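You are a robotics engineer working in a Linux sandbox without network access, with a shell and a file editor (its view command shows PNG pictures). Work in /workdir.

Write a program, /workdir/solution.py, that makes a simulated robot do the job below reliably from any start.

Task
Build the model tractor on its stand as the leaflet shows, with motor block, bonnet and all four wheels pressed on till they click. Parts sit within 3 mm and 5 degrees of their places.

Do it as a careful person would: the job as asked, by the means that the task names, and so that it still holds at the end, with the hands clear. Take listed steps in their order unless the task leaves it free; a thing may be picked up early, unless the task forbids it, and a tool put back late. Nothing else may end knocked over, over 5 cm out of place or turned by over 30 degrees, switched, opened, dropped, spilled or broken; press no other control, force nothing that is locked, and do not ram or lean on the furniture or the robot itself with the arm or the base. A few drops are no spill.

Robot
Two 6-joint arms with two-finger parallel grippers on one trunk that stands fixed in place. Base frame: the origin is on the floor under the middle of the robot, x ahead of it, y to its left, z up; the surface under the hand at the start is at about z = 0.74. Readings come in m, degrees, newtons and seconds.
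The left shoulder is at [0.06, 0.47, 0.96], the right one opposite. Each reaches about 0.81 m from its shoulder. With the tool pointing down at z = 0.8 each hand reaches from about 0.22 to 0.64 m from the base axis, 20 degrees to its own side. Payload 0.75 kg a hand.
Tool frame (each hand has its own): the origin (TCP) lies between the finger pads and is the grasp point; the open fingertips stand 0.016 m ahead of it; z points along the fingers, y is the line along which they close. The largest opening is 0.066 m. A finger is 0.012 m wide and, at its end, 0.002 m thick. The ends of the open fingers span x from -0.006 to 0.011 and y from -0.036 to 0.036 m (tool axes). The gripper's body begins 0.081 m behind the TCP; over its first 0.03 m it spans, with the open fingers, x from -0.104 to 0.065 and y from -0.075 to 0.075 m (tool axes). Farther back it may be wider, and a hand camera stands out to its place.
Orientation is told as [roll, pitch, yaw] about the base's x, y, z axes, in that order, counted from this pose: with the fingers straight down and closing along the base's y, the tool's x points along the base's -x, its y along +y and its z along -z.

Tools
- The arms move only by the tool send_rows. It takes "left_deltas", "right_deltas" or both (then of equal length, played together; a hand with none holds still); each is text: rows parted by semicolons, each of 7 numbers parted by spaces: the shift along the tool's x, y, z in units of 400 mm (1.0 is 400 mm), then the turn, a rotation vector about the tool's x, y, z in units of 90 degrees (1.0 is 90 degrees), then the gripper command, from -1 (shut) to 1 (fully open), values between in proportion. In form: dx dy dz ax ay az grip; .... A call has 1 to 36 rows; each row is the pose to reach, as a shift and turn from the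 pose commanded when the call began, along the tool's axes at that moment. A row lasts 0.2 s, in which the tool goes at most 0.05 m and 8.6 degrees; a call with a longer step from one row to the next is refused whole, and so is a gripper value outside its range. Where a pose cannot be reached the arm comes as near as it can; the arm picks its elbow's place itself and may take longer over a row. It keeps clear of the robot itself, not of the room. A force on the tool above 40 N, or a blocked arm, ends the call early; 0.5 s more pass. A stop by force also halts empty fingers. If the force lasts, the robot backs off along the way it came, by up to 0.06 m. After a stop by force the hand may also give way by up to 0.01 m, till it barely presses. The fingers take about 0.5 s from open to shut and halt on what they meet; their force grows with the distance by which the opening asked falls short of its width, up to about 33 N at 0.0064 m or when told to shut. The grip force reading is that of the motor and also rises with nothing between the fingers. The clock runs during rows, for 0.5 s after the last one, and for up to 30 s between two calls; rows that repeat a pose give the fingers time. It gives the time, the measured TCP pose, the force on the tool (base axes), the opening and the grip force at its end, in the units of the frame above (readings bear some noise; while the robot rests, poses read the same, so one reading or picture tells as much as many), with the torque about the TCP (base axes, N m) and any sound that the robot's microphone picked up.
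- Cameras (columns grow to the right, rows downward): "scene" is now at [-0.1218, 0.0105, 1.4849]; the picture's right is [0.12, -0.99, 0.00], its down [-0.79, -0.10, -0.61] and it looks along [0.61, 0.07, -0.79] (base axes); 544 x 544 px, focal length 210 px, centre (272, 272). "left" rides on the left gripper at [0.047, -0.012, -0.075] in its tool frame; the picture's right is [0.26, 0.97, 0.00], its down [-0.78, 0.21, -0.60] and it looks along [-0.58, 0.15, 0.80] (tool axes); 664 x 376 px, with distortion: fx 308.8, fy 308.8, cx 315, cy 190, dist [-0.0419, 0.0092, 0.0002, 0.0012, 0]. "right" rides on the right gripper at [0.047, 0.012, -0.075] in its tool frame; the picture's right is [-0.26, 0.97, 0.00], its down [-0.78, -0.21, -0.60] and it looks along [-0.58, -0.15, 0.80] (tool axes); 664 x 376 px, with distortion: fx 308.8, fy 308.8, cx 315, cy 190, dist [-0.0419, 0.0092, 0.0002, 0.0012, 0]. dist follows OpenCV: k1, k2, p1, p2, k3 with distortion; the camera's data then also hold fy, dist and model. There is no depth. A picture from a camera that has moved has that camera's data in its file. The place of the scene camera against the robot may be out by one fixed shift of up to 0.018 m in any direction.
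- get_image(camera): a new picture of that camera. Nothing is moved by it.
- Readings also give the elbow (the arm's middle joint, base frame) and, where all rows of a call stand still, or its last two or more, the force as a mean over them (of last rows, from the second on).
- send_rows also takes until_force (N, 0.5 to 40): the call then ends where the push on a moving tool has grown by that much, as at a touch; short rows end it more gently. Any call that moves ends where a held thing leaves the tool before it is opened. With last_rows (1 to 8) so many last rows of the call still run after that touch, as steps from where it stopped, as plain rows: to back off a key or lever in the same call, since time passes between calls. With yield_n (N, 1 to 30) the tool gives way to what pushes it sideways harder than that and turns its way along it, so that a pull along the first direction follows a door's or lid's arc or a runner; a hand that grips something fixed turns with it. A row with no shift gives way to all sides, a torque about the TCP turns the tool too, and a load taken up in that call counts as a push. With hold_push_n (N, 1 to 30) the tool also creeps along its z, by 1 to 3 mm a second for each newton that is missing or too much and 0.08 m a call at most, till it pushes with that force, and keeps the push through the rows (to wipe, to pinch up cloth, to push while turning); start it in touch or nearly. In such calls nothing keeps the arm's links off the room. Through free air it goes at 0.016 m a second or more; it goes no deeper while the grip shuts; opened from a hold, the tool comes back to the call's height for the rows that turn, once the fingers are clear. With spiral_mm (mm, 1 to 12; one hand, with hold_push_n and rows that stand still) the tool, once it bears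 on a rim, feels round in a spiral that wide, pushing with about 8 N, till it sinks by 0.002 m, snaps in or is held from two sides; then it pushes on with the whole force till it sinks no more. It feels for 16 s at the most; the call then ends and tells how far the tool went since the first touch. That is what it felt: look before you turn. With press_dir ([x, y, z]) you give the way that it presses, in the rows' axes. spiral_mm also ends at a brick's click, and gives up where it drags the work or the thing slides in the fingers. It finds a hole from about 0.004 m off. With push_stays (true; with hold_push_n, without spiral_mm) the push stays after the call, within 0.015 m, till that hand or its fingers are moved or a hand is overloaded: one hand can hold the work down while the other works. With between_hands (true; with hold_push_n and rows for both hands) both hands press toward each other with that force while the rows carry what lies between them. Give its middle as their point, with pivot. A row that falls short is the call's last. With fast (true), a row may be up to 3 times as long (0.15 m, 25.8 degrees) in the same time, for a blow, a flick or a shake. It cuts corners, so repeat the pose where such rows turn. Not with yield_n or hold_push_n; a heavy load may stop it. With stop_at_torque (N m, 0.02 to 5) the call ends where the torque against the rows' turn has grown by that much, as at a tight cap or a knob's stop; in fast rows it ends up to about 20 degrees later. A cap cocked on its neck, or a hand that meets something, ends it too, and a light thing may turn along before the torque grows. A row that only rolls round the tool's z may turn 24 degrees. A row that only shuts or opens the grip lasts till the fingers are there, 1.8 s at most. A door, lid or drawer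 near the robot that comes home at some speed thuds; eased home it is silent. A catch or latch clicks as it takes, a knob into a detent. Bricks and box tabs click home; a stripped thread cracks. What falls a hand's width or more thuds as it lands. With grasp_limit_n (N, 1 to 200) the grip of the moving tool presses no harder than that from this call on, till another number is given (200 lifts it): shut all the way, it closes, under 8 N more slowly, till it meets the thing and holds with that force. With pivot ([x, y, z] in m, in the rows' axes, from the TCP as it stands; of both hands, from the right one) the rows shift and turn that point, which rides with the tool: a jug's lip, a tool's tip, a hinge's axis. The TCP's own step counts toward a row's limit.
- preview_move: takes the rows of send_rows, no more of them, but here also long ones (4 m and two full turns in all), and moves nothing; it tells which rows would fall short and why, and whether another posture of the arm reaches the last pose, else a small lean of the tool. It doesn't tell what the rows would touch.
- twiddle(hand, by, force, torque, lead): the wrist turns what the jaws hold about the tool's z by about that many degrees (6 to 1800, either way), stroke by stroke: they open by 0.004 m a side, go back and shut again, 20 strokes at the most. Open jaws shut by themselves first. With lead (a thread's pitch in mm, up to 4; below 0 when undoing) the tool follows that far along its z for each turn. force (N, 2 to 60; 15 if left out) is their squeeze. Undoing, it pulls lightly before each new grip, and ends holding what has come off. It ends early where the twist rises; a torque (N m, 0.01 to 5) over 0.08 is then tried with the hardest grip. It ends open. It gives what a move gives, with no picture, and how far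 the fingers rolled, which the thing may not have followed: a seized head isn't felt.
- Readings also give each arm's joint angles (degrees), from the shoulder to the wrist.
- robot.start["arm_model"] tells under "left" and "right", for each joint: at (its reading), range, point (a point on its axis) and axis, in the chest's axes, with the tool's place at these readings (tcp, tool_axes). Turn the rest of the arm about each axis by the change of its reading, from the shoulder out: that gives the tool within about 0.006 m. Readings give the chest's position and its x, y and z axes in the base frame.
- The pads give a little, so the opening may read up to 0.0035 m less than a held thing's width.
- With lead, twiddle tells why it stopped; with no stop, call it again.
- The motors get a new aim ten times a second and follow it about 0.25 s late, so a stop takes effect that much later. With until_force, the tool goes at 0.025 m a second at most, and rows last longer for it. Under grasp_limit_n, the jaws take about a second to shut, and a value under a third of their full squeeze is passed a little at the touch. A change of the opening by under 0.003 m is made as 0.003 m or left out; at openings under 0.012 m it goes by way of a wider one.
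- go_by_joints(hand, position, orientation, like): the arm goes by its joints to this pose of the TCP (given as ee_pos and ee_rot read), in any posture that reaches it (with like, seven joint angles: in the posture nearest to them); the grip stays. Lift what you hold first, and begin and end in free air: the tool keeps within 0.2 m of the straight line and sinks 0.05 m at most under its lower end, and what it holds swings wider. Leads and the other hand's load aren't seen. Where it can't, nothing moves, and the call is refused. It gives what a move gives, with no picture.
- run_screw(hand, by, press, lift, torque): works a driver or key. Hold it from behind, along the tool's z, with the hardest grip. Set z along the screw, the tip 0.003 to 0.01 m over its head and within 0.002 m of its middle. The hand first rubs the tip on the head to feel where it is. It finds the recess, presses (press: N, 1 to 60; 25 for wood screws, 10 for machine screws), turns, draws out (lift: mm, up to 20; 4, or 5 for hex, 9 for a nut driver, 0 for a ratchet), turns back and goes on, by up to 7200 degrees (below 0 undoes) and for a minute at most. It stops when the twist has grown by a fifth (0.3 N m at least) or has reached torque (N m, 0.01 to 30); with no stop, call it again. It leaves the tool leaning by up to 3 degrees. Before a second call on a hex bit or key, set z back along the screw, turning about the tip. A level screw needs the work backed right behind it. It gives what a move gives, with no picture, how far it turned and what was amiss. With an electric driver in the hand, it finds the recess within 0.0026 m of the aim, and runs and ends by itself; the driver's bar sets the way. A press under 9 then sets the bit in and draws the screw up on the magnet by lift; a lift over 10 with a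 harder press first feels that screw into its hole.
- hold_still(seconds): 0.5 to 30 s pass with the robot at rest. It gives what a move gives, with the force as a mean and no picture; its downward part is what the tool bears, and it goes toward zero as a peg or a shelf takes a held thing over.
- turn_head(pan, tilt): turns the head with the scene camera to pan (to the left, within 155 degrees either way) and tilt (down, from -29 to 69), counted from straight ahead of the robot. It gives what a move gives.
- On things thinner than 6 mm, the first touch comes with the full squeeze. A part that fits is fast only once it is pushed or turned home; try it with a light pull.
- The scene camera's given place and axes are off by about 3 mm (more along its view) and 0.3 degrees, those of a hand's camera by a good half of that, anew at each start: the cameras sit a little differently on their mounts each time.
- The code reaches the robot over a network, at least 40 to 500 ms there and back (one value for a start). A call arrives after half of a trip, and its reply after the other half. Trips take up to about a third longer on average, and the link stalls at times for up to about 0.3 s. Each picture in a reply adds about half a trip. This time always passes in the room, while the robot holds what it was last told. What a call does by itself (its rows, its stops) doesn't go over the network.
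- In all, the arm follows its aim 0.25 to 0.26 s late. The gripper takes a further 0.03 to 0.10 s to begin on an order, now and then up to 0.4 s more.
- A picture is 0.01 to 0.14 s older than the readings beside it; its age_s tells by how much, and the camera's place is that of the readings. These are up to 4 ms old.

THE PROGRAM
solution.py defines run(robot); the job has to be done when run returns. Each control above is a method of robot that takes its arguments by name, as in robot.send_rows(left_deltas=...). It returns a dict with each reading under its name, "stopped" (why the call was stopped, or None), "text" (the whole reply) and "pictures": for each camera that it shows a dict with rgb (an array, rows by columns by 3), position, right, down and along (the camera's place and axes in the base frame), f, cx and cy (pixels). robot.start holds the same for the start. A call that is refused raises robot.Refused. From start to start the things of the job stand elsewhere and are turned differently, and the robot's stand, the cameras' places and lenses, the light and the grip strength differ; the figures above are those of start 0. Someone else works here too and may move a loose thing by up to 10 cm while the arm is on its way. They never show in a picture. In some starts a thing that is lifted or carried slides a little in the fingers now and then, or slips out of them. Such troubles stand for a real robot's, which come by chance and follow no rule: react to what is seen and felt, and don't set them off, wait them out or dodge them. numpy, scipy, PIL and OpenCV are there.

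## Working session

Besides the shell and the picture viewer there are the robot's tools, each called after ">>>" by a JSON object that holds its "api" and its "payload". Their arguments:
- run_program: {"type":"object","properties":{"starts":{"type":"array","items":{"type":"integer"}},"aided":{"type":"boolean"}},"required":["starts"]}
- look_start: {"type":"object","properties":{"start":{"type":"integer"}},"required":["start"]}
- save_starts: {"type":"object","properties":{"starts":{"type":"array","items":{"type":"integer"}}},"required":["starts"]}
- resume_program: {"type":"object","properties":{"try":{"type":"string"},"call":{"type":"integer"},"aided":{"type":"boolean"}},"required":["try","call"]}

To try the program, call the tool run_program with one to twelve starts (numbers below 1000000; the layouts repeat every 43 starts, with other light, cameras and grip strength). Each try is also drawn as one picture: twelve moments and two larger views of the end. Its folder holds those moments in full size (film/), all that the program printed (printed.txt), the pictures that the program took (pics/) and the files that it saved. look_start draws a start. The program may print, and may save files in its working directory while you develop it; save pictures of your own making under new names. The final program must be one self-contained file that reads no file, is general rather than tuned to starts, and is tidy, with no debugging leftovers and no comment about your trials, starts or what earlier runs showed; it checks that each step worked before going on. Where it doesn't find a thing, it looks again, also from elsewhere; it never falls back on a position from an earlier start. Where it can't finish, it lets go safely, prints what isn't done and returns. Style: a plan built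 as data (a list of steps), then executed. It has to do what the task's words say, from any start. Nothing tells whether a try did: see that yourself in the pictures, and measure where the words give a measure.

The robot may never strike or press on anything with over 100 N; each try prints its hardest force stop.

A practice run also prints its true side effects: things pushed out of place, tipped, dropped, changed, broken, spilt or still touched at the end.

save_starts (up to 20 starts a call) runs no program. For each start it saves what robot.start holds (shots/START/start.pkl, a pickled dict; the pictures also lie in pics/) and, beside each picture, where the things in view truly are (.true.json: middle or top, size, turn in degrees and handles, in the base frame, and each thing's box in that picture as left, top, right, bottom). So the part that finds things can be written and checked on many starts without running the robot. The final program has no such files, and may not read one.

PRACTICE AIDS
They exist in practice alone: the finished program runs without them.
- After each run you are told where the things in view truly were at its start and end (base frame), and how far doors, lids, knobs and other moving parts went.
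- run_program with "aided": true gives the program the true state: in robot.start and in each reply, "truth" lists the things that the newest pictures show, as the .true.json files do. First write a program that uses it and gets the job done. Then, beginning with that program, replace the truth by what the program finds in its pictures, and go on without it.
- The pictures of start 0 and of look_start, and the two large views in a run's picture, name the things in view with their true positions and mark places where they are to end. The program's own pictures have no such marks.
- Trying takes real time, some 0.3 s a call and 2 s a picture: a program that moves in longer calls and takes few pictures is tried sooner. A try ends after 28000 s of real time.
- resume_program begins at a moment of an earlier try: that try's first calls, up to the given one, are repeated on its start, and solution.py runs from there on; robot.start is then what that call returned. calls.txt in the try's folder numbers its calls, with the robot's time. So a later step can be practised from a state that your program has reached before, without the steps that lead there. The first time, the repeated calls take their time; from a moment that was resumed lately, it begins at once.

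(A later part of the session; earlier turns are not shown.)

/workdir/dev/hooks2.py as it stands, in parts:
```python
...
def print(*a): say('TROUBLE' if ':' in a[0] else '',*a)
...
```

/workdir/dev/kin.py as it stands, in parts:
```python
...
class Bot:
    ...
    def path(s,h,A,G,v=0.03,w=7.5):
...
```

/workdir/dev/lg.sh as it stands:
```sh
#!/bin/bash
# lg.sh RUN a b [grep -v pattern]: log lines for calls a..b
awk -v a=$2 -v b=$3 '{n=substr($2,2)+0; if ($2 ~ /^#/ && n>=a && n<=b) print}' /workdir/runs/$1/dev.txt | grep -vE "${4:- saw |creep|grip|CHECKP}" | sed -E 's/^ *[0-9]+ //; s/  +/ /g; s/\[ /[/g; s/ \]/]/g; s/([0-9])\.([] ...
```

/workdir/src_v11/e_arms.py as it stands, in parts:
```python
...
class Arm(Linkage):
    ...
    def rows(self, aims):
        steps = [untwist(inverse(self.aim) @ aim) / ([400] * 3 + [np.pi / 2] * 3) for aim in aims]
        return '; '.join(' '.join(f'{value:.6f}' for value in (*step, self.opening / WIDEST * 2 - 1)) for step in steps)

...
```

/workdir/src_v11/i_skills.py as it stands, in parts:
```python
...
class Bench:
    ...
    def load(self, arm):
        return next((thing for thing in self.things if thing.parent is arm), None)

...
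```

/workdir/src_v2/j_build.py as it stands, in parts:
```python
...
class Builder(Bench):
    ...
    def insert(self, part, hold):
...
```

```bash
cd /workdir && cat dev/hooks2.py; for r in runs/025_*; do echo $r $(wc -l < $r/calls.txt) $(grep -c get_image $r/calls.txt) $(tail -1 $r/calls.txt | cut -c1-60); done
```

```text
NAMES={'grey motor block':MOTOR,'radiator grille':GRILLE,'dash and fuel tank':DASH,'teal bonnet':BONNET,'rear tractor wheel':REAR_WHEEL,'front tractor wheel':FRONT_WHEEL,'front ballast':BALLAST,'brown tractor seat':SEAT,'mudguard':MUDGUARD,'roll bar':ROLL_BAR,'steering wheel':STEERING_WHEEL,'air cleaner':AIR_CLEANER,'exhaust stack':EXHAUST,'tractor chassis on its stand':CHASSIS}
def brief(x):
    if isinstance(x,Thing): return f'{x.kind.name}@{x.middle.round()} tilt{angle(x.pose[:3,2],Z):.0f} yaw{heading(x.pose):.0f}'
    if isinstance(x,Arm): return x.name
    if isinstance(x,Hold): return f'Hold({x.cost:.0f} {x.arm.name} w{x.grasp.width} tcp{x.tool[:3,3].round()} z{x.tool[:3,2].round(2)} x{x.tool[:3,0].round(1)} inpart z{(inverse(x.where)@x.tool)[:3,2].round(1)} y{(inverse(x.where)@x.tool)[:3,1].round(1)} p{(inverse(x.where)@x.tool)[:3,3].round()})' if x.arm else 'NOHOLD'
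    if isinstance(x,(bool,np.bool_,float,int,str)): return str(x)
    if isinstance(x,tuple): return ','.join(map(brief,x))
    return ''
def truth_near(robot,thing):
    ts=[t for t in robot.truth if NAMES.get(t['name']) is thing.kind]
    if not ts: return ''
    t=min(ts,key=lambda t:np.linalg.norm(np.array(t['centre'])*1000-thing.middle))
    return f"TRUE{(np.array(t['centre'])*1000-thing.middle).round()} tilt{t.get('tilt')} yaw{wrap(t.get('yaw',0)-90):.0f}"
def traced(cls,name):
    f=getattr(cls,name)
    def g(self,*a,**k):
        t=time.process_time()
        r=f(self,*a,**k)
        say('<',name,brief(r),*[brief(x)+(' '+truth_near(self.rig.robot,x) if name in('inspect','sits') else '') for x in a if isinstance(x,Thing)],'cpu%.1f'%(time.process_time()-t)); return r
    setattr(cls,name,g)
for n in('pick','put','inspect','survey','sits','refind_chassis'): traced(Builder,n)
for n in('pick','stop'): traced(Planner,n)
def offs(f):
    o=f.offset; return f'{o[:3,3].round(1)} r{np.degrees(log_rot(o)).round(1)}'
def traced_f(name):
    f=getattr(Fitting,name)
    def g(self,*a,**k):
        r=f(self,*a,**k); rep=LOG['last']
        say('   f.'+name,*a,*k,brief(r),offs(self),'F',np.round(rep[self.arm.name+'_ft_force']),'CLICK' if self.clicked else ''); return r
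    setattr(Fitting,name,g)
for n in('watch','witness','push','land','engage','slide_on','press_home'): traced_f(n)
_bp=Fitting.brace_poses
def brace_poses(self):
    for i,t in enumerate(_bp(self)):
        if i%5==0: say('   brace',apply(inverse(self.bench.chassis.pose)@t,FINGERTIP).round(),t[:3,2].round(2))
        yield t
Fitting.brace_poses=brace_poses
_route=Bench.route
def route(self,arm,goal):
    t=time.process_time(); p,s=_route(self,arm,goal); t=time.process_time()-t
    if s>1 or t>3: say('   route',arm.name,goal[:3,3].round(),'legs',None if p is None else len(p),'short',float(s),'cpu %.1f'%t)
    return p,s
Bench.route=route
_travel=Bench.travel
def travel(self,arm,goal):
    try: _travel(self,arm,goal)
    finally: LOG['marks'].append(('travel',ncall(),arm.name,(arm.pose-goal)[:3,3]))
Bench.travel=travel
_fco=Fitting.carry_out
def fco(self):
    say('  FITTING',self.part.kind.name,self.arm.name,'z',self.tool_at(0)[:3,2].round(2),'x',self.tool_at(0)[:3,0].round(1)); return _fco(self)
Fitting.carry_out=fco
_creep=Bench.creep
def creep(self,arm,goal):
    _creep(self,arm,goal); say('     creep',(apply(arm.pose,FINGERTIP)-apply(goal,FINGERTIP)).round(1),'%.1f'%apart(arm.pose,goal)[1])
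Bench.creep=creep
_measure=Bench.measure
def measure(self,arm,picture,thing,*a,**k):
    before=inverse(arm.camera.pose)@thing.pose
    r=_measure(self,arm,picture,thing,*a,**k)
    LOG['pics'][picture.number].setdefault('tried',[]).append((thing.kind.name,before,inverse(arm.camera.pose)@thing.pose,r,[(p.kind.name,p.place) for p in self.parts if p.place is not None] if thing is self.chassis else []))
    if not r: say('  NOT SEEN',arm.name,thing.kind.name)
    return r
Bench.measure=measure
_rwr=Search.right_way_round
def rwr(self,s):
    ways=_rwr(self,s); say('   ways',*['%.0f/%.2f'%(w.score,w.support) for w in ways[:4]]); return ways
Search.right_way_round=rwr
_grip=Rig.grip
def grip(self,arm,o): _grip(self,arm,o); say('     grip',o,'gap',arm.gap,LOG['last'][arm.name+'_finger_force'])
Rig.grip=grip
_sg=Builder.stand_goal
def sg(self): g=_sg(self); say('stand',self.chassis.pose[:3,3],heading(self.chassis.pose),'->',g[:3,3],'front',self.ground.front); return g
Builder.stand_goal=sg
def print(*a): say('TROUBLE' if ':' in a[0] else '',*a)
_sightings=Builder.sightings
def sightings(self,part,pictures,near=None):
    t=time.process_time(); r=_sightings(self,part,pictures,near)
    say('< sightings',part.kind.name,*['%s %.0f/%.2f'%(apply(x.pose,part.model.middle).round(),x.score,x.support) for x in r[:3]],'cpu%.1f'%(time.process_time()-t)); return r
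Builder.sightings=sightings
def quick_sightings(self,part,pictures,near=None):
    taken=[p.middle for p in self.parts if p.found and p is not part and p.place is None]
    pts=[np.array(t['centre'])*1000 for t in self.rig.robot.all_truth[::-1] if NAMES.get(t['name']) is part.kind]
    pts=[p for p in pts if all(np.linalg.norm(p-q)>25 for q in taken) and p[2]<797]
    if not pts or near is not None: return sightings(self,part,pictures,near)
    search=Search(pictures,part.kind,pts[0])
    return [search.refined(search.guesses(2))] if search.pictures else []
class TimeUp(Exception): pass
CAP=2600
_note=Rig.note
def note(self,reply):
    if reply.get('time_s',0)>CAP: raise TimeUp()
    return _note(self,reply)
Rig.note=note
def dev_run(robot,b=None,first=0,last=99,most=2):
    b=b or Builder(robot,[s.details[0] for s in PLAN if s.action is Builder.fit]); bad=[]
    try:
        for i,step in list(enumerate(PLAN))[first:last]:
            say('=====',i,step.name)
            if step.action is Builder.check_built and bad: break
            if not b.carry_out(step):
                bad.append(step.name); say('FAILED',step.name)
                if i<3 or len(bad)>=most: break
            checkpoint(b,str(i))
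        b.withdraw()
    except TimeUp: bad.append('TIME UP')
    say('END',bad); builtins.print('END',bad)
_fr=Bench.feel_round
def feel_round(self,arm,way,point):
    t=LOG['t']; p=apply(arm.pose,point); _fr(self,arm,way,point); say('   feel_round went',(apply(arm.pose,point)-p).round(1),'press',unit(arm.point_motion(point)[0]@arm.sag(way,point)).round(2),'dt %.0f'%(LOG['t']-t))
Bench.feel_round=feel_round
_ct=Rig.command_together
def ct(self,orders,*a):
    r=_ct(self,orders,*a); rep=LOG['last']
    say('   together',*[f"{apply(x.pose,FINGERTIP).round(1)} F{np.round(rep[x.name+'_ft_force'])}" for x in orders],'clicks',self.clicks); return r
Rig.command_together=ct
_bo=Squeeze.best_bearings
def bo(self):
    r=_bo(self)
    say('   bearings',*[(b.arm.name,round(b.cost),b.opening,None if b.tool is None else b.tool[:3,2].round(1)) for b in r]); self.now=r; LOG['sq']=None; globals()['SQ']=self; return r
Squeeze.best_bearings=bo
def ct(self,orders,*a):
    r=_ct(self,orders,*a); rep=LOG['last']
    say('   together',*[f"{((apply(b.arm.pose,b.point)-SQ.hub(b.wheel))@SQ.bench.chassis.pose[:3,:3]).round(1)} F{np.round(rep[b.arm.name+'_ft_force'])}" for b in SQ.now],'clicks',self.clicks); return r
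Rig.command_together=ct
traced(Builder,'make_room')
runs/025_start1035 763 190 763 2056.1 s send_rows
runs/025_start1037 1043 276 1043 2733.8 s send_rows
runs/025_start1041 1077 325 1077 2747.5 s send_rows
runs/025_start1051 906 218 906 2411.0 s send_rows
runs/025_start1052 790 199 790 1911.8 s send_rows
runs/025_start1054 911 224 911 2434.0 s send_rows
runs/025_start1058 890 214 890 2356.8 s send_rows
runs/025_start1060 1071 348 1071 3102.1 s send_rows
runs/025_start1068 812 157 812 1929.7 s send_rows
runs/025_start1070 795 215 795 1913.0 s send_rows
runs/025_start1073 836 211 836 2085.6 s send_rows
runs/025_start1074 743 185 743 1848.3 s send_rows
```

```bash
cd /workdir && cat dev/hooks.py | head -90; python3 - <<'E'
import glob,re
for r in sorted(glob.glob('runs/02[0-5]_*')):
    try: L=open(r+'/dev.txt').read().split('\n')
    except: continue
    out=[];cur=None
    for l in L:
        if '=====' in l: step=l.split('=====')[1].strip()[:22]
        if 'bearings' in l:
            if cur and cur['n']: out.append(cur)
            cur=dict(step=step,n=0,ev=[],last=None)
        if cur is not None and '>>' in l and 'press' in step:
            t=''
            if 'snap' in l or 'click' in l: t+='S'*(l.count('snap')+l.count('click'))
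            if 'blocked' in l: t+='B'+re.search(r'row (\d+) \((\w)',l).group(2)+re.search(r'row (\d+)',l).group(1)
            cur['ev'].append(f"{6+3*cur['n']}:{t}")
        if cur is not None and 'together' in l: cur['n']+=1
    if cur and cur['n']: out.append(cur)
    print(r[5:],' | '.join(o['step'][:2]+' '+','.join(o['ev']) for o in out)[:230])
E
```

```text
# ================================================================ dev hooks
import builtins, pickle, time, os, sys, traceback, copy, glob
np.set_printoptions(precision=2, suppress=True, linewidth=170)
LOG = dict(calls=[], pics=[], fits=[], marks=[], base=0)
_out = open('dev.txt', 'w', buffering=1)
def ncall(): return LOG['base'] + len(LOG['calls'])
def say(*a):
    builtins.print('%4.0f #%d' % (LOG.get('t', 0), ncall()), *[np.round(x, 2) if isinstance(x, float) else x for x in a], file=_out)
class Proxy:
    def __init__(s, r): s.r = r; s.start = r.start; s.Refused = r.Refused; s.truth = {}; s.all_truth = []
    def __getattr__(s, name):
        def call(**kw):
            rep = getattr(s.r, name)(**kw)
            LOG['calls'].append((name, kw, {k: v for k, v in rep.items() if k != 'pictures'}))
            LOG['t'] = rep.get('time_s', LOG.get('t', 0))
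            if name != 'get_image': LOG['last'] = LOG['calls'][-1][2]
            if rep.get('truth') is not None: s.truth = rep['truth']; s.all_truth += list(s.truth)
            extra = [l for l in rep['text'].split('\n') if l.strip() and not l.startswith(('left_', 'right_', 'left joints', 'right joints', 'chest', 'time_s', 'head pan', 'stops so far'))]
            if extra and name != 'get_image': say('   >>', ' | '.join(extra)[:400])
            if name == 'get_image': LOG['pics'].append(dict(pic={k: v for k, v in rep['pictures'][kw['camera']].items() if k != 'rgb'}, cam=kw['camera'], truth=rep.get('truth'), call=ncall(), fits=[]))
            return rep
        return call
_develop = Rig.develop
def develop(self, arm, picture):
    _develop(self, arm, picture)
    if LOG['pics']: LOG['pics'][-1].update(pose=picture.pose, white=picture.white, gap=arm.gap, mount=arm.camera.local, read=arm.read, tool=arm.pose, other=(self.other(arm).pose, self.other(arm).gap))
    picture.number = len(LOG['pics']) - 1
    return picture
Rig.develop = develop
_absorb = Belief.absorb
def absorb(self, viewer, frame, fit):
    exp, cov, _ = self.relation(viewer, frame); name = frame.kind.name if hasattr(frame, 'kind') else 'fingers'
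    c = shift(*frame.model.middle) if hasattr(frame, 'model') else np.eye(4)
    d = untwist(inverse(exp @ c) @ fit.in_camera @ c)
    _absorb(self, viewer, frame, fit)
    if not fit.edges: return
    LOG['pics'][-1]['fits'].append((name, fit.in_camera, fit.support)); LOG['pics'][-1]['pose2'] = viewer.pose
    say('  saw', viewer.parent.name[0], name, fit.support, fit.edges, d[:3].round(1), np.degrees(d[3:]).round(1))
Belief.absorb = absorb
class Pk(pickle.Pickler):
    def persistent_id(s, o):
        if isinstance(o, Proxy): return 'robot'
        if isinstance(o, type) and globals().get(o.__name__) is o and o.__module__ == Rig.__module__: return o.__name__
        if isinstance(o, Kind): return next(k for k, v in globals().items() if v is o)
def checkpoint(state, tag):
    Pk(open(f'ck_{ncall()}.pkl', 'wb')).dump(state); say('CHECKPOINT', tag, ncall())
def restore(robot, run, call):
    class U(pickle.Unpickler):
        def persistent_load(s, k): return robot if k == 'robot' else globals()[k]
    LOG['base'] = call
    return U(open(f'/workdir/runs/{run}/ck_{call}.pkl', 'rb')).load()
def guarded(fn):
    def run(robot):
        t = time.time(); c = time.process_time()
        try: fn(Proxy(robot))
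        except Exception: say(traceback.format_exc()); builtins.print('EXC', traceback.format_exc()[-80:])
        finally:
            pickle.dump(LOG, open('log.pkl', 'wb')); say('real', time.time() - t, 'cpu', time.process_time() - c)
    return run
023_start303 8  18:SS | 11 15:S,18:S
023_start305 8  15:S,18:SBl6 | 11 18:SS
023_start317 8  18:SS | 11 18:SS
023_start324 8  18:SS | 11 18:SS
023_start326 8  18:SS | 11 18:SS
023_start328 8  18:SS | 11 15:S,18:S
023_start330 8  21:SS | 11 15:S,18:S
023_start332 8  15:S,18:S | 11 18:SS
023_start333 8  18:SS | 11 15:S,18:S
023_start335 8  18:SS | 11 15:S,18:S
023_start337 8  15:S,21:SBr5 | 11 15:S,18:S
023_start341 8  18:SS | 11 15:S,18:S
024_start337 
025_start1035 8  15:S,18:S | 11 15:S,21:S
025_start1037 8  18:S,21:S | 11 15:S,18:S
025_start1041 8  18:SS | 11 18:S
025_start1051 8  15:SS | 11 15:S,18:S
025_start1052 8  21:SS | 11 15:S,18:S
025_start1054 8  18:S,21:S | 11 15:SS
025_start1058 8  15:S,18:Br6 | 8  18:Br6 | 8  18:Br6 | 8  18:SBr6 | 11 15:S,18:Bl6
025_start1060 8  18:SS | 11 18:SS
025_start1068 8  18:SBr6 | 8  18:Br6 | 8  18:Br6 | 8  18:Br6 | 8  18:Br6 | 8  18:Br6 | 8  18:Br6 | 11 21:S | 11  | 11  | 11  | 11  | 11  | 11 
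025_start1070 8  18:SS | 11 12:S,15:S
025_start1073 8  18:SS | 11 15:S,18:S
025_start1074 8  18:S,21:S | 11 15:S,18:S
```

```bash
cd /workdir && cat > /tmp/t30.py <<'E'
import glob,re,pickle,sys,numpy as np
sys.path.insert(0,'/workdir/dev')
exec(open('/workdir/dev/fe.py').read().split("if __name__")[0]) if 0 else None
from scipy.spatial.transform import Rotation as R
class U(pickle.Unpickler):
    def find_class(s,m,n):
        try: return super().find_class(m,n)
        except Exception: return type(n,(),{})
def tool(rep,n):
    T=np.eye(4); T[:3,:3]=R.from_euler('xyz',rep[n+'_ee_rot'],degrees=True).as_matrix()@np.diag([-1.,1,-1]); T[:3,3]=np.array(rep[n+'_ee_pos'])*1000; return T
for r in sorted(glob.glob('runs/023_*')+glob.glob('runs/025_*')):
    L=U(open(r+'/log.pkl','rb')).load(); C=L['calls']
    aim={}; rows=[]; prev=None
    for i,(name,kw,rep) in enumerate(C):
        if name=='get_image': continue
        both=name=='send_rows' and 'left_deltas' in kw and 'right_deltas' in kw
        if name=='go_by_joints':
            T=np.eye(4); T[:3,:3]=R.from_euler('xyz',kw['orientation'],degrees=True).as_matrix()@np.diag([-1.,1,-1]); T[:3,3]=np.array(kw['position'])*1000; aim[kw['hand']]=T
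        if name=='send_rows':
            for n in('left','right'):
                if n+'_deltas' in kw and n in aim:
                    v=np.array(kw[n+'_deltas'].split(';')[-1].split(),float); D=np.eye(4); D[:3,3]=v[:3]*400; D[:3,:3]=R.from_rotvec(v[3:6]*np.pi/2).as_matrix(); aim[n]=aim[n]@D
        if both:
            s=''
            for n in('left','right'):
                m=tool(prev if rep['stopped'] else rep,n); d=np.linalg.inv(m)@aim[n]
                s+=f" {n[0]}{np.linalg.norm(d[:3,3]):.0f}/{np.degrees(R.from_matrix(d[:3,:3]).magnitude()):.1f}"
            rows.append((i+1,s+(' B'+re.search(r'\((\w)',rep['text'].split('stopped')[1]).group(1) if rep['stopped'] else '')))
        if rep.get('stopped') and 'measured one' in rep['text']:
            for n in('left','right'): aim[n]=tool(rep,n)
        prev=rep
    # last pushing call of each series
    out=[]
    for k,(i,s) in enumerate(rows):
        nxt=rows[k+1][0] if k+1<len(rows) else 0; nn=rows[k+2][0] if k+2<len(rows) else 0
        if 'B' in s: out.append(rows[k-1][1]+' ->'+s)
        elif nxt==i+1 and nn!=i+2 and 'B' not in rows[k+1][1]: out.append(s)
    print(r[5:],' |'.join(out)[:260])
E
python3 /tmp/t30.py
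```

```text
023_start303  l59/5.7 r53/4.6 | l39/4.7 r41/4.2
023_start305  l72/6.5 r34/3.9 -> l85/7.7 r40/4.6 Bl | l53/5.8 r31/3.9
023_start317  l33/4.7 r47/5.9 | l53/5.4 r68/5.5
023_start324  l58/5.4 r58/5.0 | l38/4.9 r42/4.1
023_start326  l57/5.3 r55/5.5 | l33/3.6 r45/6.6
023_start328  l51/5.0 r55/5.7 | l39/4.9 r45/5.5
023_start330  l66/6.1 r64/6.3 | l39/4.6 r45/5.6
023_start332  l36/4.7 r49/6.2 | l52/5.4 r68/5.5
023_start333  l52/5.4 r68/5.9 | l35/4.6 r46/4.5
023_start335  l54/5.5 r53/5.0 | l37/4.9 r41/4.6
023_start337  l42/4.7 r81/6.4 -> l48/5.5 r94/7.5 Br | l30/3.7 r58/6.1
023_start341  l55/5.3 r57/5.1 | l39/4.8 r41/4.2
025_start1035  l46/5.4 r35/4.4 | l80/7.1 r61/4.6
025_start1037  l65/5.9 r67/6.2 | l39/4.9 r43/5.8
025_start1041  l71/6.2 r39/4.5 | l52/5.6 r26/3.3
025_start1051  l47/4.4 r45/4.6 | l38/4.9 r38/4.8
025_start1052  l68/6.5 r58/5.0 | l39/4.0 r39/4.4
025_start1054  l64/6.3 r65/5.8 | l33/4.3 r34/3.8
025_start1058  l58/6.6 r71/5.9 -> l69/8.0 r85/7.0 Br | l58/6.6 r70/6.5 -> l69/8.0 r83/7.8 Br | l58/6.5 r69/6.5 -> l69/7.9 r82/7.8 Br | l60/6.9 r70/6.6 -> l71/8.3 r84/7.9 Br | l79/6.4 r54/6.4 -> l94/7.6 r64/7.8 Bl
025_start1060  l48/4.8 r50/4.7 | l32/3.5 r38/4.7
025_start1068  l35/4.0 r74/5.8 -> l42/4.7 r88/6.9 Br | l37/4.2 r74/5.8 -> l43/4.9 r87/6.9 Br | l35/4.2 r73/5.9 -> l42/5.0 r87/7.0 Br | l36/4.3 r71/5.8 -> l43/5.0 r85/6.9 Br | l36/4.3 r73/5.9 -> l42/5.0 r87/7.0 Br | l37/4.2 r71/5.9 -> l43/5.0 r85/7.0 Br | l36/4.2 r72/5.5 -> 
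025_start1070  l52/5.5 r53/4.8 | l31/4.2 r37/4.3
025_start1073  l52/5.4 r57/5.4 | l37/4.7 r40/4.9
025_start1074  l64/6.4 r65/5.9 | l40/5.1 r40/4.0
```

```bash
cd /workdir && for r in runs/023_* runs/025_*; do echo $r $(tail -1 $r/dev.txt | cut -c1-70) $(stat -c %y $r/ck_*.pkl | sort | sed -n '1p;$p' | cut -c12-19) $(stat -c %y $r/log.pkl | cut -c12-19); done
```

```text
runs/023_start303 2248 #829 real 4709.29 cpu 649.32 22:42:00 23:45:46 23:45:54
runs/023_start305 2312 #911 real 5347.59 cpu 762.91 22:41:01 23:56:23 23:56:32
runs/023_start317 2146 #894 real 4782.49 cpu 659.5 22:39:53 23:46:33 23:46:41
runs/023_start324 1739 #749 real 4063.31 cpu 561.3 22:39:37 23:34:32 23:34:42
runs/023_start326 2169 #865 real 4990.01 cpu 749.02 22:42:08 23:50:03 23:50:11
runs/023_start328 2475 #1053 real 5339.4 cpu 787.63 22:37:24 23:55:20 23:55:32
runs/023_start330 1727 #716 real 3995.35 cpu 579.19 22:40:46 23:33:57 23:34:05
runs/023_start332 2355 #985 real 5045.34 cpu 659.55 22:38:37 23:50:30 23:50:38
runs/023_start333 2352 #879 real 5013.79 cpu 732.87 22:40:54 23:50:51 23:51:00
runs/023_start335 3062 #1114 real 6289.64 cpu 1266.12 22:38:34 00:11:11 00:11:21
runs/023_start337 2741 #1102 real 5531.92 cpu 722.06 22:39:20 23:34:58 23:58:44
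runs/023_start341 1964 #722 real 4270.25 cpu 556.19 22:38:04 23:37:57 23:38:06
runs/025_start1035 2056 #763 real 5069.02 cpu 567.46 01:03:39 02:17:41 02:17:52
runs/025_start1037 2734 #1043 real 6444.74 cpu 1008.94 01:05:19 02:40:40 02:40:48
runs/025_start1041 2748 #1077 real 6558.3 cpu 1114.58 01:08:38 02:42:08 02:42:12
runs/025_start1051 2411 #906 real 5670.88 cpu 770.58 01:04:27 02:27:48 02:27:58
runs/025_start1052 1912 #790 real 5212.28 cpu 708.5 01:08:17 02:19:12 02:19:19
runs/025_start1054 2434 #911 real 5772.5 cpu 657.3 01:02:51 02:28:56 02:29:02
runs/025_start1058 2357 #890 real 6056.04 cpu 862.93 01:12:48 02:33:14 02:33:23
runs/025_start1060 3102 #1071 real 7608.36 cpu 1903.06 01:03:52 02:58:02 02:59:15
runs/025_start1068 1930 #812 real 4912.48 cpu 551.98 01:05:14 01:57:26 02:14:45
runs/025_start1070 1913 #795 real 4965.34 cpu 682.88 01:05:47 02:15:28 02:15:39
runs/025_start1073 2086 #836 real 5332.21 cpu 696.08 01:05:40 02:21:08 02:21:19
runs/025_start1074 1848 #743 real 4745.61 cpu 582.18 01:03:52 02:12:12 02:12:25
```

```bash
cd /workdir && dev/lg.sh 025_start1068 517 625 | head -70; echo; dev/lg.sh 025_start1058 0 2000 | grep -n -A28 "===== 11" | cut -c1-200
```

```text
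#517 < refind_chassis
#517 FAILED press the rear wheels home
#517 ===== 9 fit the left front wheel
#523 ways 7585/0.68 4952/0.67
#523 < inspect True front wheel@[417 -314 774] tilt90 yaw-175 TRUE[6 676 -1] tilt90 yaw-87
#523 < pick Hold(5 right w48 tcp[416 -317 790] z[0.08 0.01 -1] x[-0.1 1 0] inpart z[1 -0 0] y[-0 1 -0] p[-16 -0 9])
#529 < pick front wheel@[419 -314 774] tilt90 yaw-175
#531 FITTING front wheel right z [-0 0 -1] x [-0.3 1 0]
#533 f.watch True [1.8 -0.2 35] r[0.1 0.1 -0.1] F [1 3 2] 
#534 brace [58 -52 8] [-0 -0.5 -0.87]
#539 f.watch True [3.4 3.5 36.9] r[0.4 0.1 -0.4] F [-0 -1 0] 
#544 f.push 5 [0.1 -1 2.5] r[-0.5 0.4 0.1] F [-2 -8 0] 
#544 f.land True [0.1 -1 2.5] r[-0.5 0.4 0.1] F [-2 -8 0] 
#544 f.engage True [0.1 -1 2.5] r[-0.5 0.4 0.1] F [-2 -8 0] 
#545 f.push 4 0.0 [-0 -0.8 1.3] r[-0.6 0.4 0.2] F [-2 -10 2] 
#547 NOT SEEN right chassis
#547 f.watch False [0.1 -0.3 1.6] r[-0.3 0.8 0] F [-4 -8 3] 
#547 f.slide_on True [0.1 -0.3 1.6] r[-0.3 0.8 0] F [-4 -8 3] 
#551 < sits True front wheel@[330 -12 788] tilt90 yaw-164 TRUE[93 374 -15] tilt90 yaw-87
#551 ===== 10 fit the right front wheel
#557 ways 6955/0.62 4527/0.61
#557 < inspect True front wheel@[419 364 773] tilt89 yaw3 TRUE[4 -2 -0] tilt90 yaw-87
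#557 < pick Hold(8 left w48 tcp[419 370 783] z[0.05 -0.25 -0.97] x[0 -1 0.2] inpart z[1 0 -0.3] y[0 1 -0] p[-10 0 12])
#563 < pick front wheel@[417 364 773] tilt90 yaw3
#565 FITTING front wheel left z [0.07 -0.26 -0.96] x [0.3 -0.9 0.3]
#567 f.watch True [-0 1.2 33.7] r[0.1 0.4 -0.2] F [-3 5 2] 
#568 brace [92 52 8] [0 0.5 -0.87]
#573 f.watch True [0.7 1.3 31.1] r[-0.1 0.4 -0.3] F [-0 2 1] 
#578 f.push 5 [0.6 0.5 8.7] r[-0.3 0.5 -0] F [-3 10 8] 
#578 f.land True [0.6 0.5 8.7] r[-0.3 0.5 -0] F [-3 10 8] 
#579 f.push 5 2.0 [0.3 -0.2 3.7] r[-1.1 1 0.1] F [-2 5 0] 
#579 f.engage True [0.3 -0.2 3.7] r[-1.1 1 0.1] F [-2 5 0] 
#580 f.push 4 0.0 [0.4 0 3.3] r[-1 1 0.1] F [-7 14 2] 
#581 f.push 6 1.5 [0.9 0.3 2.5] r[-1.1 0.9 0.3] F [-7 14 6] 
#583 f.watch True [-0 0.5 2.2] r[-0.7 1.2 0.4] F [-6 11 6] 
#583 f.slide_on True [-0 0.5 2.2] r[-0.7 1.2 0.4] F [-6 11 6] 
#587 < sits True front wheel@[306 74 788] tilt91 yaw15 TRUE[3 1 -0] tilt91 yaw-56
#587 ===== 11 press the front wheels home
#587 bearings ('left', 8, 16, array([0.2, 0.7, -0.6])) ('right', 24, 16, array([-0.1, -0.5, -0.9]))
#587 bearings ('left', 8, 16, array([0.2, 0.7, -0.6])) ('right', 24, 16, array([-0.1, -0.5, -0.9]))
#602 together [0.8 10.6 3.2] F[-4 4 4] [-1.3 0.1 -0.5] F[1 -9 1] clicks 3
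#603 together [2.5 12.8 4.2] F[-2 2 2] [0.5 -1.7 0.2] F[2 -12 2] clicks 3
#604 together [2.8 15.3 5.6] F[-1 4 2] [1.1 -2.1 0.1] F[0 -16 1] clicks 3
#605 together [1.4 16 7.2] F[-1 4 2] [0.3 -4.4 1.1] F[1 -16 3] clicks 3
#606 together [4.2 19 8.7] F[-2 6 -0] [13.4 -17.7 1.3] F[-1 -15 1] clicks 3
#607 >> heard: snap
#607 together [4.3 18.6 9.4] F[-3 10 -1] [14.3 -19.2 1.6] F[-1 -19 1] clicks 4
#608 together [4.3 18.7 9.5] F[-4 14 -0] [13.9 -19.6 2] F[2 -21 2] clicks 4
#609 together [4.4 18.8 9.5] F[-5 18 -0] [13.4 -19.7 2.5] F[2 -25 1] clicks 4
#610 together [4.2 18.9 9.6] F[-2 18 -1] [12.2 -19.7 2.9] F[6 -24 2] clicks 4
#611 together [-0.8 6.8 -0.7] F[-1 -1 2] [-6.8 5.7 -0.6] F[2 2 2] clicks 4
#617 < refind_chassis
#617 TROUBLE press the front wheels home: not both wheels have clicked
#619 < refind_chassis
#619 bearings ('left', 8, 16, array([0.2, 0.7, -0.6])) ('right', 8, 16, array([0 , -0.6, -0.8]))
#619 bearings ('left', 8, 16, array([0.2, 0.7, -0.6])) ('right', 8, 16, array([0 , -0.6, -0.8]))

234:#516 ===== 11 press the front wheels home
235-#516 bearings ('left', 21, 16, array([-0 , 0.5, -0.9])) ('right', 26, 16, array([-0.7, -0.4, -0.6]))
236-#516 bearings ('left', 21, 16, array([-0 , 0.5, -0.9])) ('right', 26, 16, array([-0.7, -0.4, -0.6]))
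237-#531 together [3.3 -1.7 -0.7] F[-7 0 2] [-0.3 -2.3 3.1] F[18 7 -6] clicks 4
238-#532 together [2.9 -1.4 -0.7] F[-13 11 2] [1 -2.5 4.3] F[14 3 -5] clicks 4
239-#533 together [3.2 -1.2 -0.7] F[-15 7 2] [1.2 -2.8 4.9] F[24 5 -4] clicks 4
240-#534 >> heard: snap
241-#534 together [3.8 -1.1 -1] F[-14 -3 2] [1.7 -3.7 4.6] F[22 4 -3] clicks 5
242-#535 >> stopped in row 6 (left hand): the arm was blocked (hand on something outside); the commanded pose is now the measured one
243-#535 together [3.9 -2 -1.1] F[2 -8 0] [3.3 -3.2 5.7] F[-3 -2 1] clicks 5
244-#543 < refind_chassis
245-#543 TROUBLE press the front wheels home: not both wheels have clicked
246-#547 < refind_chassis
247-#547 bearings ('left', 21, 16, array([0 , 0.5, -0.9])) ('right', 26, 16, array([-0.7, -0.4, -0.6]))
248-#547 bearings ('left', 21, 16, array([0 , 0.5, -0.9])) ('right', 26, 16, array([-0.7, -0.4, -0.6]))
249-#548 route left [298 -66 812] legs None short inf cpu 2.1
250-#548 TROUBLE press the front wheels home: there is no free way for the hand
251-#550 < refind_chassis
252-#550 bearings ('left', 21, 16, array([0 , 0.5, -0.9])) ('right', 26, 16, array([-0.7, -0.4, -0.6]))
253-#550 bearings ('left', 21, 16, array([0 , 0.5, -0.9])) ('right', 26, 16, array([-0.7, -0.4, -0.6]))
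254-#551 route left [299 -66 812] legs None short inf cpu 2.2
255-#551 TROUBLE press the front wheels home: there is no free way for the hand
256-#553 < refind_chassis
257-#553 bearings ('left', 21, 16, array([0 , 0.5, -0.9])) ('right', 26, 16, array([-0.7, -0.4, -0.6]))
258-#553 bearings ('left', 21, 16, array([0 , 0.5, -0.9])) ('right', 26, 16, array([-0.7, -0.4, -0.6]))
259-#554 route left [298 -66 812] legs None short inf cpu 2.2
260-#554 TROUBLE press the front wheels home: there is no free way for the hand
261-#556 < refind_chassis
262-#556 bearings ('left', 21, 16, array([0 , 0.5, -0.9])) ('right', 26, 16, array([-0.7, -0.4, -0.6]))
```

```bash
cd /workdir && export OMP_NUM_THREADS=1; dev/lg.sh 025_start1060 0 460 | grep -E "grille|=====|TROUBLE" | cut -c1-230 | head -70; python3 - <<'E'
import json,glob
E
ls runs/025_start1060/pics | head -5
```

```text
#0 ===== 0 find the chassis and the parts
#57 < sightings grille [485 188 765] 2657/0.37
#57 ===== 1 draw the stand within reach
#77 ===== 2 fit the motor block
#145 ===== 3 fit the grille
#150 < inspect True grille@[484 187 763] tilt2 yaw-151 TRUE[6 -0 1] tilt0 yaw-151
#158 TROUBLE fit the grille: the fingers did not close on the grille as they should
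#165 < inspect False grille@[483 188 763] tilt2 yaw-151 TRUE[7 0 1] tilt0 yaw-151
#173 < sightings grille [484 189 762] 2898/0.37 [618 88 764] 821/0.22 [401 355 762] 391/0.19
#177 < inspect False grille@[484 189 762] tilt1 yaw-151 TRUE[6 -1 2] tilt0 yaw-151
#181 < inspect False grille@[618 88 764] tilt4 yaw1 TRUE[-128 100 0] tilt0 yaw-151
#185 < inspect False grille@[401 355 762] tilt17 yaw99 TRUE[89 -167 2] tilt0 yaw-151
#216 < sightings grille [266 248 757] 1181/0.34 [250 -245 743] 864/0.30 [354 -337 749] 829/0.23
#216 < sightings grille [266 248 757] 1181/0.34 [250 -245 743] 864/0.30 [354 -337 749] 829/0.23
#220 < inspect False grille@[266 248 757] tilt165 yaw4 TRUE[224 -60 7] tilt0 yaw-151
#225 < inspect False grille@[250 -245 743] tilt170 yaw180 TRUE[240 433 21] tilt0 yaw-151
#229 < inspect False grille@[354 -337 749] tilt101 yaw-19 TRUE[136 525 15] tilt0 yaw-151
#229 < sightings grille [401 -327 780] 1001/0.33 [399 -113 766] 767/0.22 [248 -242 753] 1082/0.30
#233 < inspect False grille@[401 -327 780] tilt8 yaw-78 TRUE[89 515 -16] tilt0 yaw-151
#237 < inspect False grille@[399 -113 766] tilt68 yaw-115 TRUE[91 301 -2] tilt0 yaw-151
#241 < inspect False grille@[248 -242 753] tilt20 yaw-178 TRUE[242 430 11] tilt0 yaw-151
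#241 TROUBLE fit the grille: the grille is not to be seen
#274 < sightings grille [259 -352 764] 741/0.23 [264 251 763] 1077/0.31 [484 190 763] 2776/0.37
#274 < sightings grille [259 -352 764] 741/0.23 [264 251 763] 1077/0.31 [484 190 763] 2776/0.37
#279 < inspect False grille@[259 -352 764] tilt66 yaw-90 TRUE[231 540 0] tilt0 yaw-151
#284 < inspect False grille@[264 251 763] tilt155 yaw5 TRUE[226 -63 1] tilt0 yaw-151
#288 < inspect False grille@[484 190 763] tilt1 yaw-152 TRUE[6 -2 1] tilt0 yaw-151
#288 < sightings grille [315 -116 764] 814/0.19 [398 -330 782] 934/0.27 [332 345 766] 823/0.14
#293 < inspect False grille@[315 -116 764] tilt10 yaw-170 TRUE[175 304 0] tilt0 yaw-151
#297 < inspect False grille@[398 -330 782] tilt94 yaw-79 TRUE[92 518 -18] tilt0 yaw-151
#302 < inspect False grille@[332 345 766] tilt21 yaw113 TRUE[158 -157 -2] tilt0 yaw-151
#302 TROUBLE fit the grille: the grille is not to be seen
#334 < sightings grille [575 459 758] 960/0.13 [263 250 764] 1285/0.32 [353 -337 749] 801/0.21
#334 < sightings grille [640 -255 764] 1073/0.19 [575 459 758] 960/0.13 [263 250 764] 1285/0.32
#339 < inspect False grille@[640 -255 764] tilt89 yaw53 TRUE[-150 443 -0] tilt0 yaw-151
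#344 < inspect False grille@[575 459 758] tilt8 yaw86 TRUE[-85 -271 6] tilt0 yaw-151
#348 < inspect False grille@[263 250 764] tilt164 yaw-175 TRUE[227 -62 0] tilt0 yaw-151
#348 < sightings grille [311 -118 770] 947/0.26 [340 -331 770] 846/0.23 [288 269 754] 770/0.13
#353 < inspect False grille@[311 -118 770] tilt7 yaw-180 TRUE[179 306 -6] tilt0 yaw-151
#357 < inspect False grille@[340 -331 770] tilt101 yaw-4 TRUE[150 519 -6] tilt0 yaw-151
#362 < inspect False grille@[288 269 754] tilt88 yaw-156 TRUE[202 -81 10] tilt0 yaw-151
#362 TROUBLE fit the grille: the grille is not to be seen
#394 < sightings grille [483 190 763] 2779/0.38 [258 -353 765] 643/0.20 [577 459 759] 944/0.12
#394 < sightings grille [645 -254 768] 1036/0.15 [483 190 763] 2779/0.38 [258 -353 765] 643/0.20
#403 NOT SEEN right grille
#403 < inspect True grille@[675 -240 775] tilt61 yaw-90 TRUE[-185 428 -11] tilt0 yaw-151
#411 TROUBLE fit the grille: the fingers did not close on the grille as they should
#421 < inspect False grille@[671 -234 775] tilt62 yaw-84 TRUE[-181 422 -11] tilt0 yaw-151
#429 < sightings grille [654 -91 759] 750/0.16 [525 -231 753] 273/0.37 [521 -240 765] 352/0.25
#433 < inspect False grille@[654 -91 759] tilt120 yaw27 TRUE[-164 279 5] tilt0 yaw-151
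#437 < inspect False grille@[525 -231 753] tilt89 yaw-145 TRUE[-35 419 11] tilt0 yaw-151
#441 < inspect False grille@[521 -240 765] tilt31 yaw-92 TRUE[-31 428 -1] tilt0 yaw-151
000_left.json
000_left.png
000_right.json
000_right.png
000_scene.json
```

```bash
cd /workdir && dev/lg.sh 025_start1041 715 860 | cut -c1-230 | head -60; echo; dev/lg.sh 025_start1051 660 800 | cut -c1-250 | head -70
```

```text
#719 < pick air cleaner@[520 -243 760] tilt0 yaw1
#721 FITTING air cleaner right z [-0.01 0 -1] x [-0.9 -0.4 0]
#723 f.watch True [-0.9 2.4 32.8] r[0 0.4 -0.1] F [1 2 4] 
#728 f.push 5 [-0.6 -0.2 1.2] r[0 0.3 -0.1] F [2 4 3] 
#728 f.land True [-0.6 -0.2 1.2] r[0 0.3 -0.1] F [2 4 3] 
#728 f.engage True [-0.6 -0.2 1.2] r[0 0.3 -0.1] F [2 4 3] 
#729 f.push 4 0.0 [-0.2 -0.2 -1.1] r[0.1 0.1 -0.1] F [3 6 13] 
#731 f.watch True [-0.4 0.1 -1.1] r[0.3 0.1 -0.3] F [-2 -2 7] 
#731 f.slide_on True [-0.4 0.1 -1.1] r[0.3 0.1 -0.3] F [-2 -2 7] 
#734 < sits True air cleaner@[341 -53 859] tilt1 yaw22 TRUE[-4 -1 1] tilt1 yaw-142
#734 ===== 19 fit the exhaust
#739 ways 1578/0.56 485/0.31
#739 < inspect True exhaust@[662 -221 747] tilt89 yaw16 TRUE[-1 -1 -1] tilt90 yaw-74
#739 < pick NOHOLD
#739 TROUBLE fit the exhaust: there is no way to take the exhaust
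#741 < refind_chassis
#745 ways 1485/0.61 421/0.31
#745 < inspect True exhaust@[663 -221 747] tilt89 yaw16 TRUE[-2 -1 -1] tilt90 yaw-74
#745 < pick NOHOLD
#757 ways 826/0.44 245/0.23
#757 < inspect False exhaust@[639 -235 747] tilt89 yaw16 TRUE[15 11 -1] tilt90 yaw-86
#765 < sightings exhaust [774 -218 760] 1048/0.32 [750 -89 745] 500/0.29 [654 -224 749] 812/0.42
#769 ways 793/0.22 439/0.14
#769 < inspect False exhaust@[774 -218 760] tilt121 yaw-92 TRUE[-120 -6 -14] tilt90 yaw-86
#773 ways 585/0.27 284/0.24
#773 < inspect False exhaust@[750 -89 745] tilt96 yaw-169 TRUE[-96 -135 1] tilt90 yaw-86
#777 ways 691/0.33 249/0.22
#777 < inspect False exhaust@[654 -224 749] tilt89 yaw-6 TRUE[0 0 -3] tilt90 yaw-86
#806 < sightings exhaust [404 -137 751] 1147/0.39 [403 -139 750] 900/0.39 [737 93 757] 663/0.34
#806 < survey
#806 < sightings exhaust [404 -137 751] 1147/0.39 [403 -139 750] 900/0.39 [737 93 757] 663/0.34
#811 ways 682/0.29 485/0.25
#811 < inspect False exhaust@[404 -137 751] tilt82 yaw91 TRUE[250 -87 -5] tilt90 yaw-86
#815 ways 720/0.29 512/0.23
#815 < inspect False exhaust@[403 -139 750] tilt62 yaw32 TRUE[251 -85 -4] tilt90 yaw-86
#820 ways 676/0.25 392/0.18
#820 < inspect False exhaust@[737 93 757] tilt89 yaw-8 TRUE[-83 -317 -11] tilt90 yaw-86
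#820 < sightings exhaust [362 242 747] 440/0.31 [349 -378 747] 533/0.21 [737 93 757] 663/0.34
#824 ways 924/0.27 712/0.31
#824 < inspect False exhaust@[362 242 747] tilt94 yaw-176 TRUE[292 -466 -1] tilt90 yaw-86
#829 ways 506/0.17 134/0.11
#829 < inspect False exhaust@[349 -378 747] tilt92 yaw172 TRUE[305 154 -1] tilt90 yaw-86
#834 ways 699/0.27 349/0.21
#834 < inspect False exhaust@[737 93 757] tilt89 yaw-8 TRUE[-83 -317 -11] tilt90 yaw-86
#834 TROUBLE fit the exhaust: the exhaust is not to be seen
#837 < refind_chassis

#661 f.witness True [-0.4 0.9 32.5] r[-0.6 -0.4 -1] F [-1 -1 -1] 
#666 f.push 5 [0.4 -3.2 11.4] r[-0.6 -0.7 -0.1] F [3 0 9] 
#670 f.push 5 [-1.2 -1 12.1] r[-0.5 -1.5 -0.5] F [9 10 5] 
#670 f.land True [-1.2 -1 12.1] r[-0.5 -1.5 -0.5] F [9 10 5] 
#671 f.push 5 2.0 [-3.3 -0.1 12.2] r[-0.4 -1.8 -0.7] F [6 6 6] 
#671 f.engage False [-3.3 -0.1 12.2] r[-0.4 -1.8 -0.7] F [6 6 6] 
#673 NOT SEEN right steering wheel
#673 f.watch True [-3.2 2.6 24.9] r[0 -2 -1.1] F [-0 0 -4] 
#675 NOT SEEN left steering wheel
#676 f.witness False [-2.3 3.2 28.4] r[-0.2 -2.2 -0.9] F [1 3 -3] 
#676 < stop Hold(71 right w33 tcp[270 -398 762] z[-0.24 0.1 -0.97] x[-0.8 0.5 0.3] inpart z[0.1 -0.6 -0.8] y[0.9 -0.3 0.3] p[1 9 18])
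#678 NOT SEEN right steering wheel
#683 < put steering wheel@[272 -402 750] tilt53 yaw79
#683 TROUBLE fit the steering wheel: the steering wheel has slid in the fingers
#686 < refind_chassis
#688 < sits True dash@[375 -10 842] tilt0 yaw-177 TRUE[-3 -3 0] tilt0 yaw-177
#692 ways 3538/0.61
#692 < inspect True steering wheel@[271 -400 748] tilt180 yaw167 TRUE[-5 -1 -0] tilt180 yaw58
#692 < pick NOHOLD
#704 ways 3439/0.60
#704 < inspect True steering wheel@[272 -372 748] tilt180 yaw166 TRUE[-4 -1 -0] tilt180 yaw57
#704 < pick NOHOLD
#716 ways 3296/0.57
#716 < inspect True steering wheel@[294 -399 748] tilt180 yaw12 TRUE[-4 -1 -0] tilt180 yaw60
#716 < pick NOHOLD
#728 ways 3021/0.60
#728 < inspect True steering wheel@[318 -384 749] tilt180 yaw180 TRUE[-4 -1 -1] tilt180 yaw57
#728 < pick NOHOLD
#740 ways 2716/0.57
#740 < inspect True steering wheel@[346 -368 749] tilt180 yaw165
#740 < pick NOHOLD
#752 ways 2728/0.58
#752 < inspect True steering wheel@[376 -365 749] tilt180 yaw-179 TRUE[-3 -1 -1] tilt180 yaw60
#752 < pick NOHOLD
#764 ways 3067/0.62
#764 < inspect True steering wheel@[403 -380 749] tilt180 yaw-157 TRUE[-4 -1 -1] tilt180 yaw60
#764 < pick NOHOLD
#774 < refind_chassis
#776 < sits True dash@[375 -10 842] tilt0 yaw-177 TRUE[-3 -3 0] tilt0 yaw-177
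#780 ways 3279/0.63
#780 < inspect True steering wheel@[435 -377 749] tilt180 yaw-180 TRUE[-4 -3 -1] tilt180 yaw61
#780 < pick NOHOLD
#792 ways 3273/0.63
#792 < inspect True steering wheel@[466 -374 749] tilt180 yaw-176 TRUE[-4 -3 -1] tilt180 yaw63
#792 < pick NOHOLD
```

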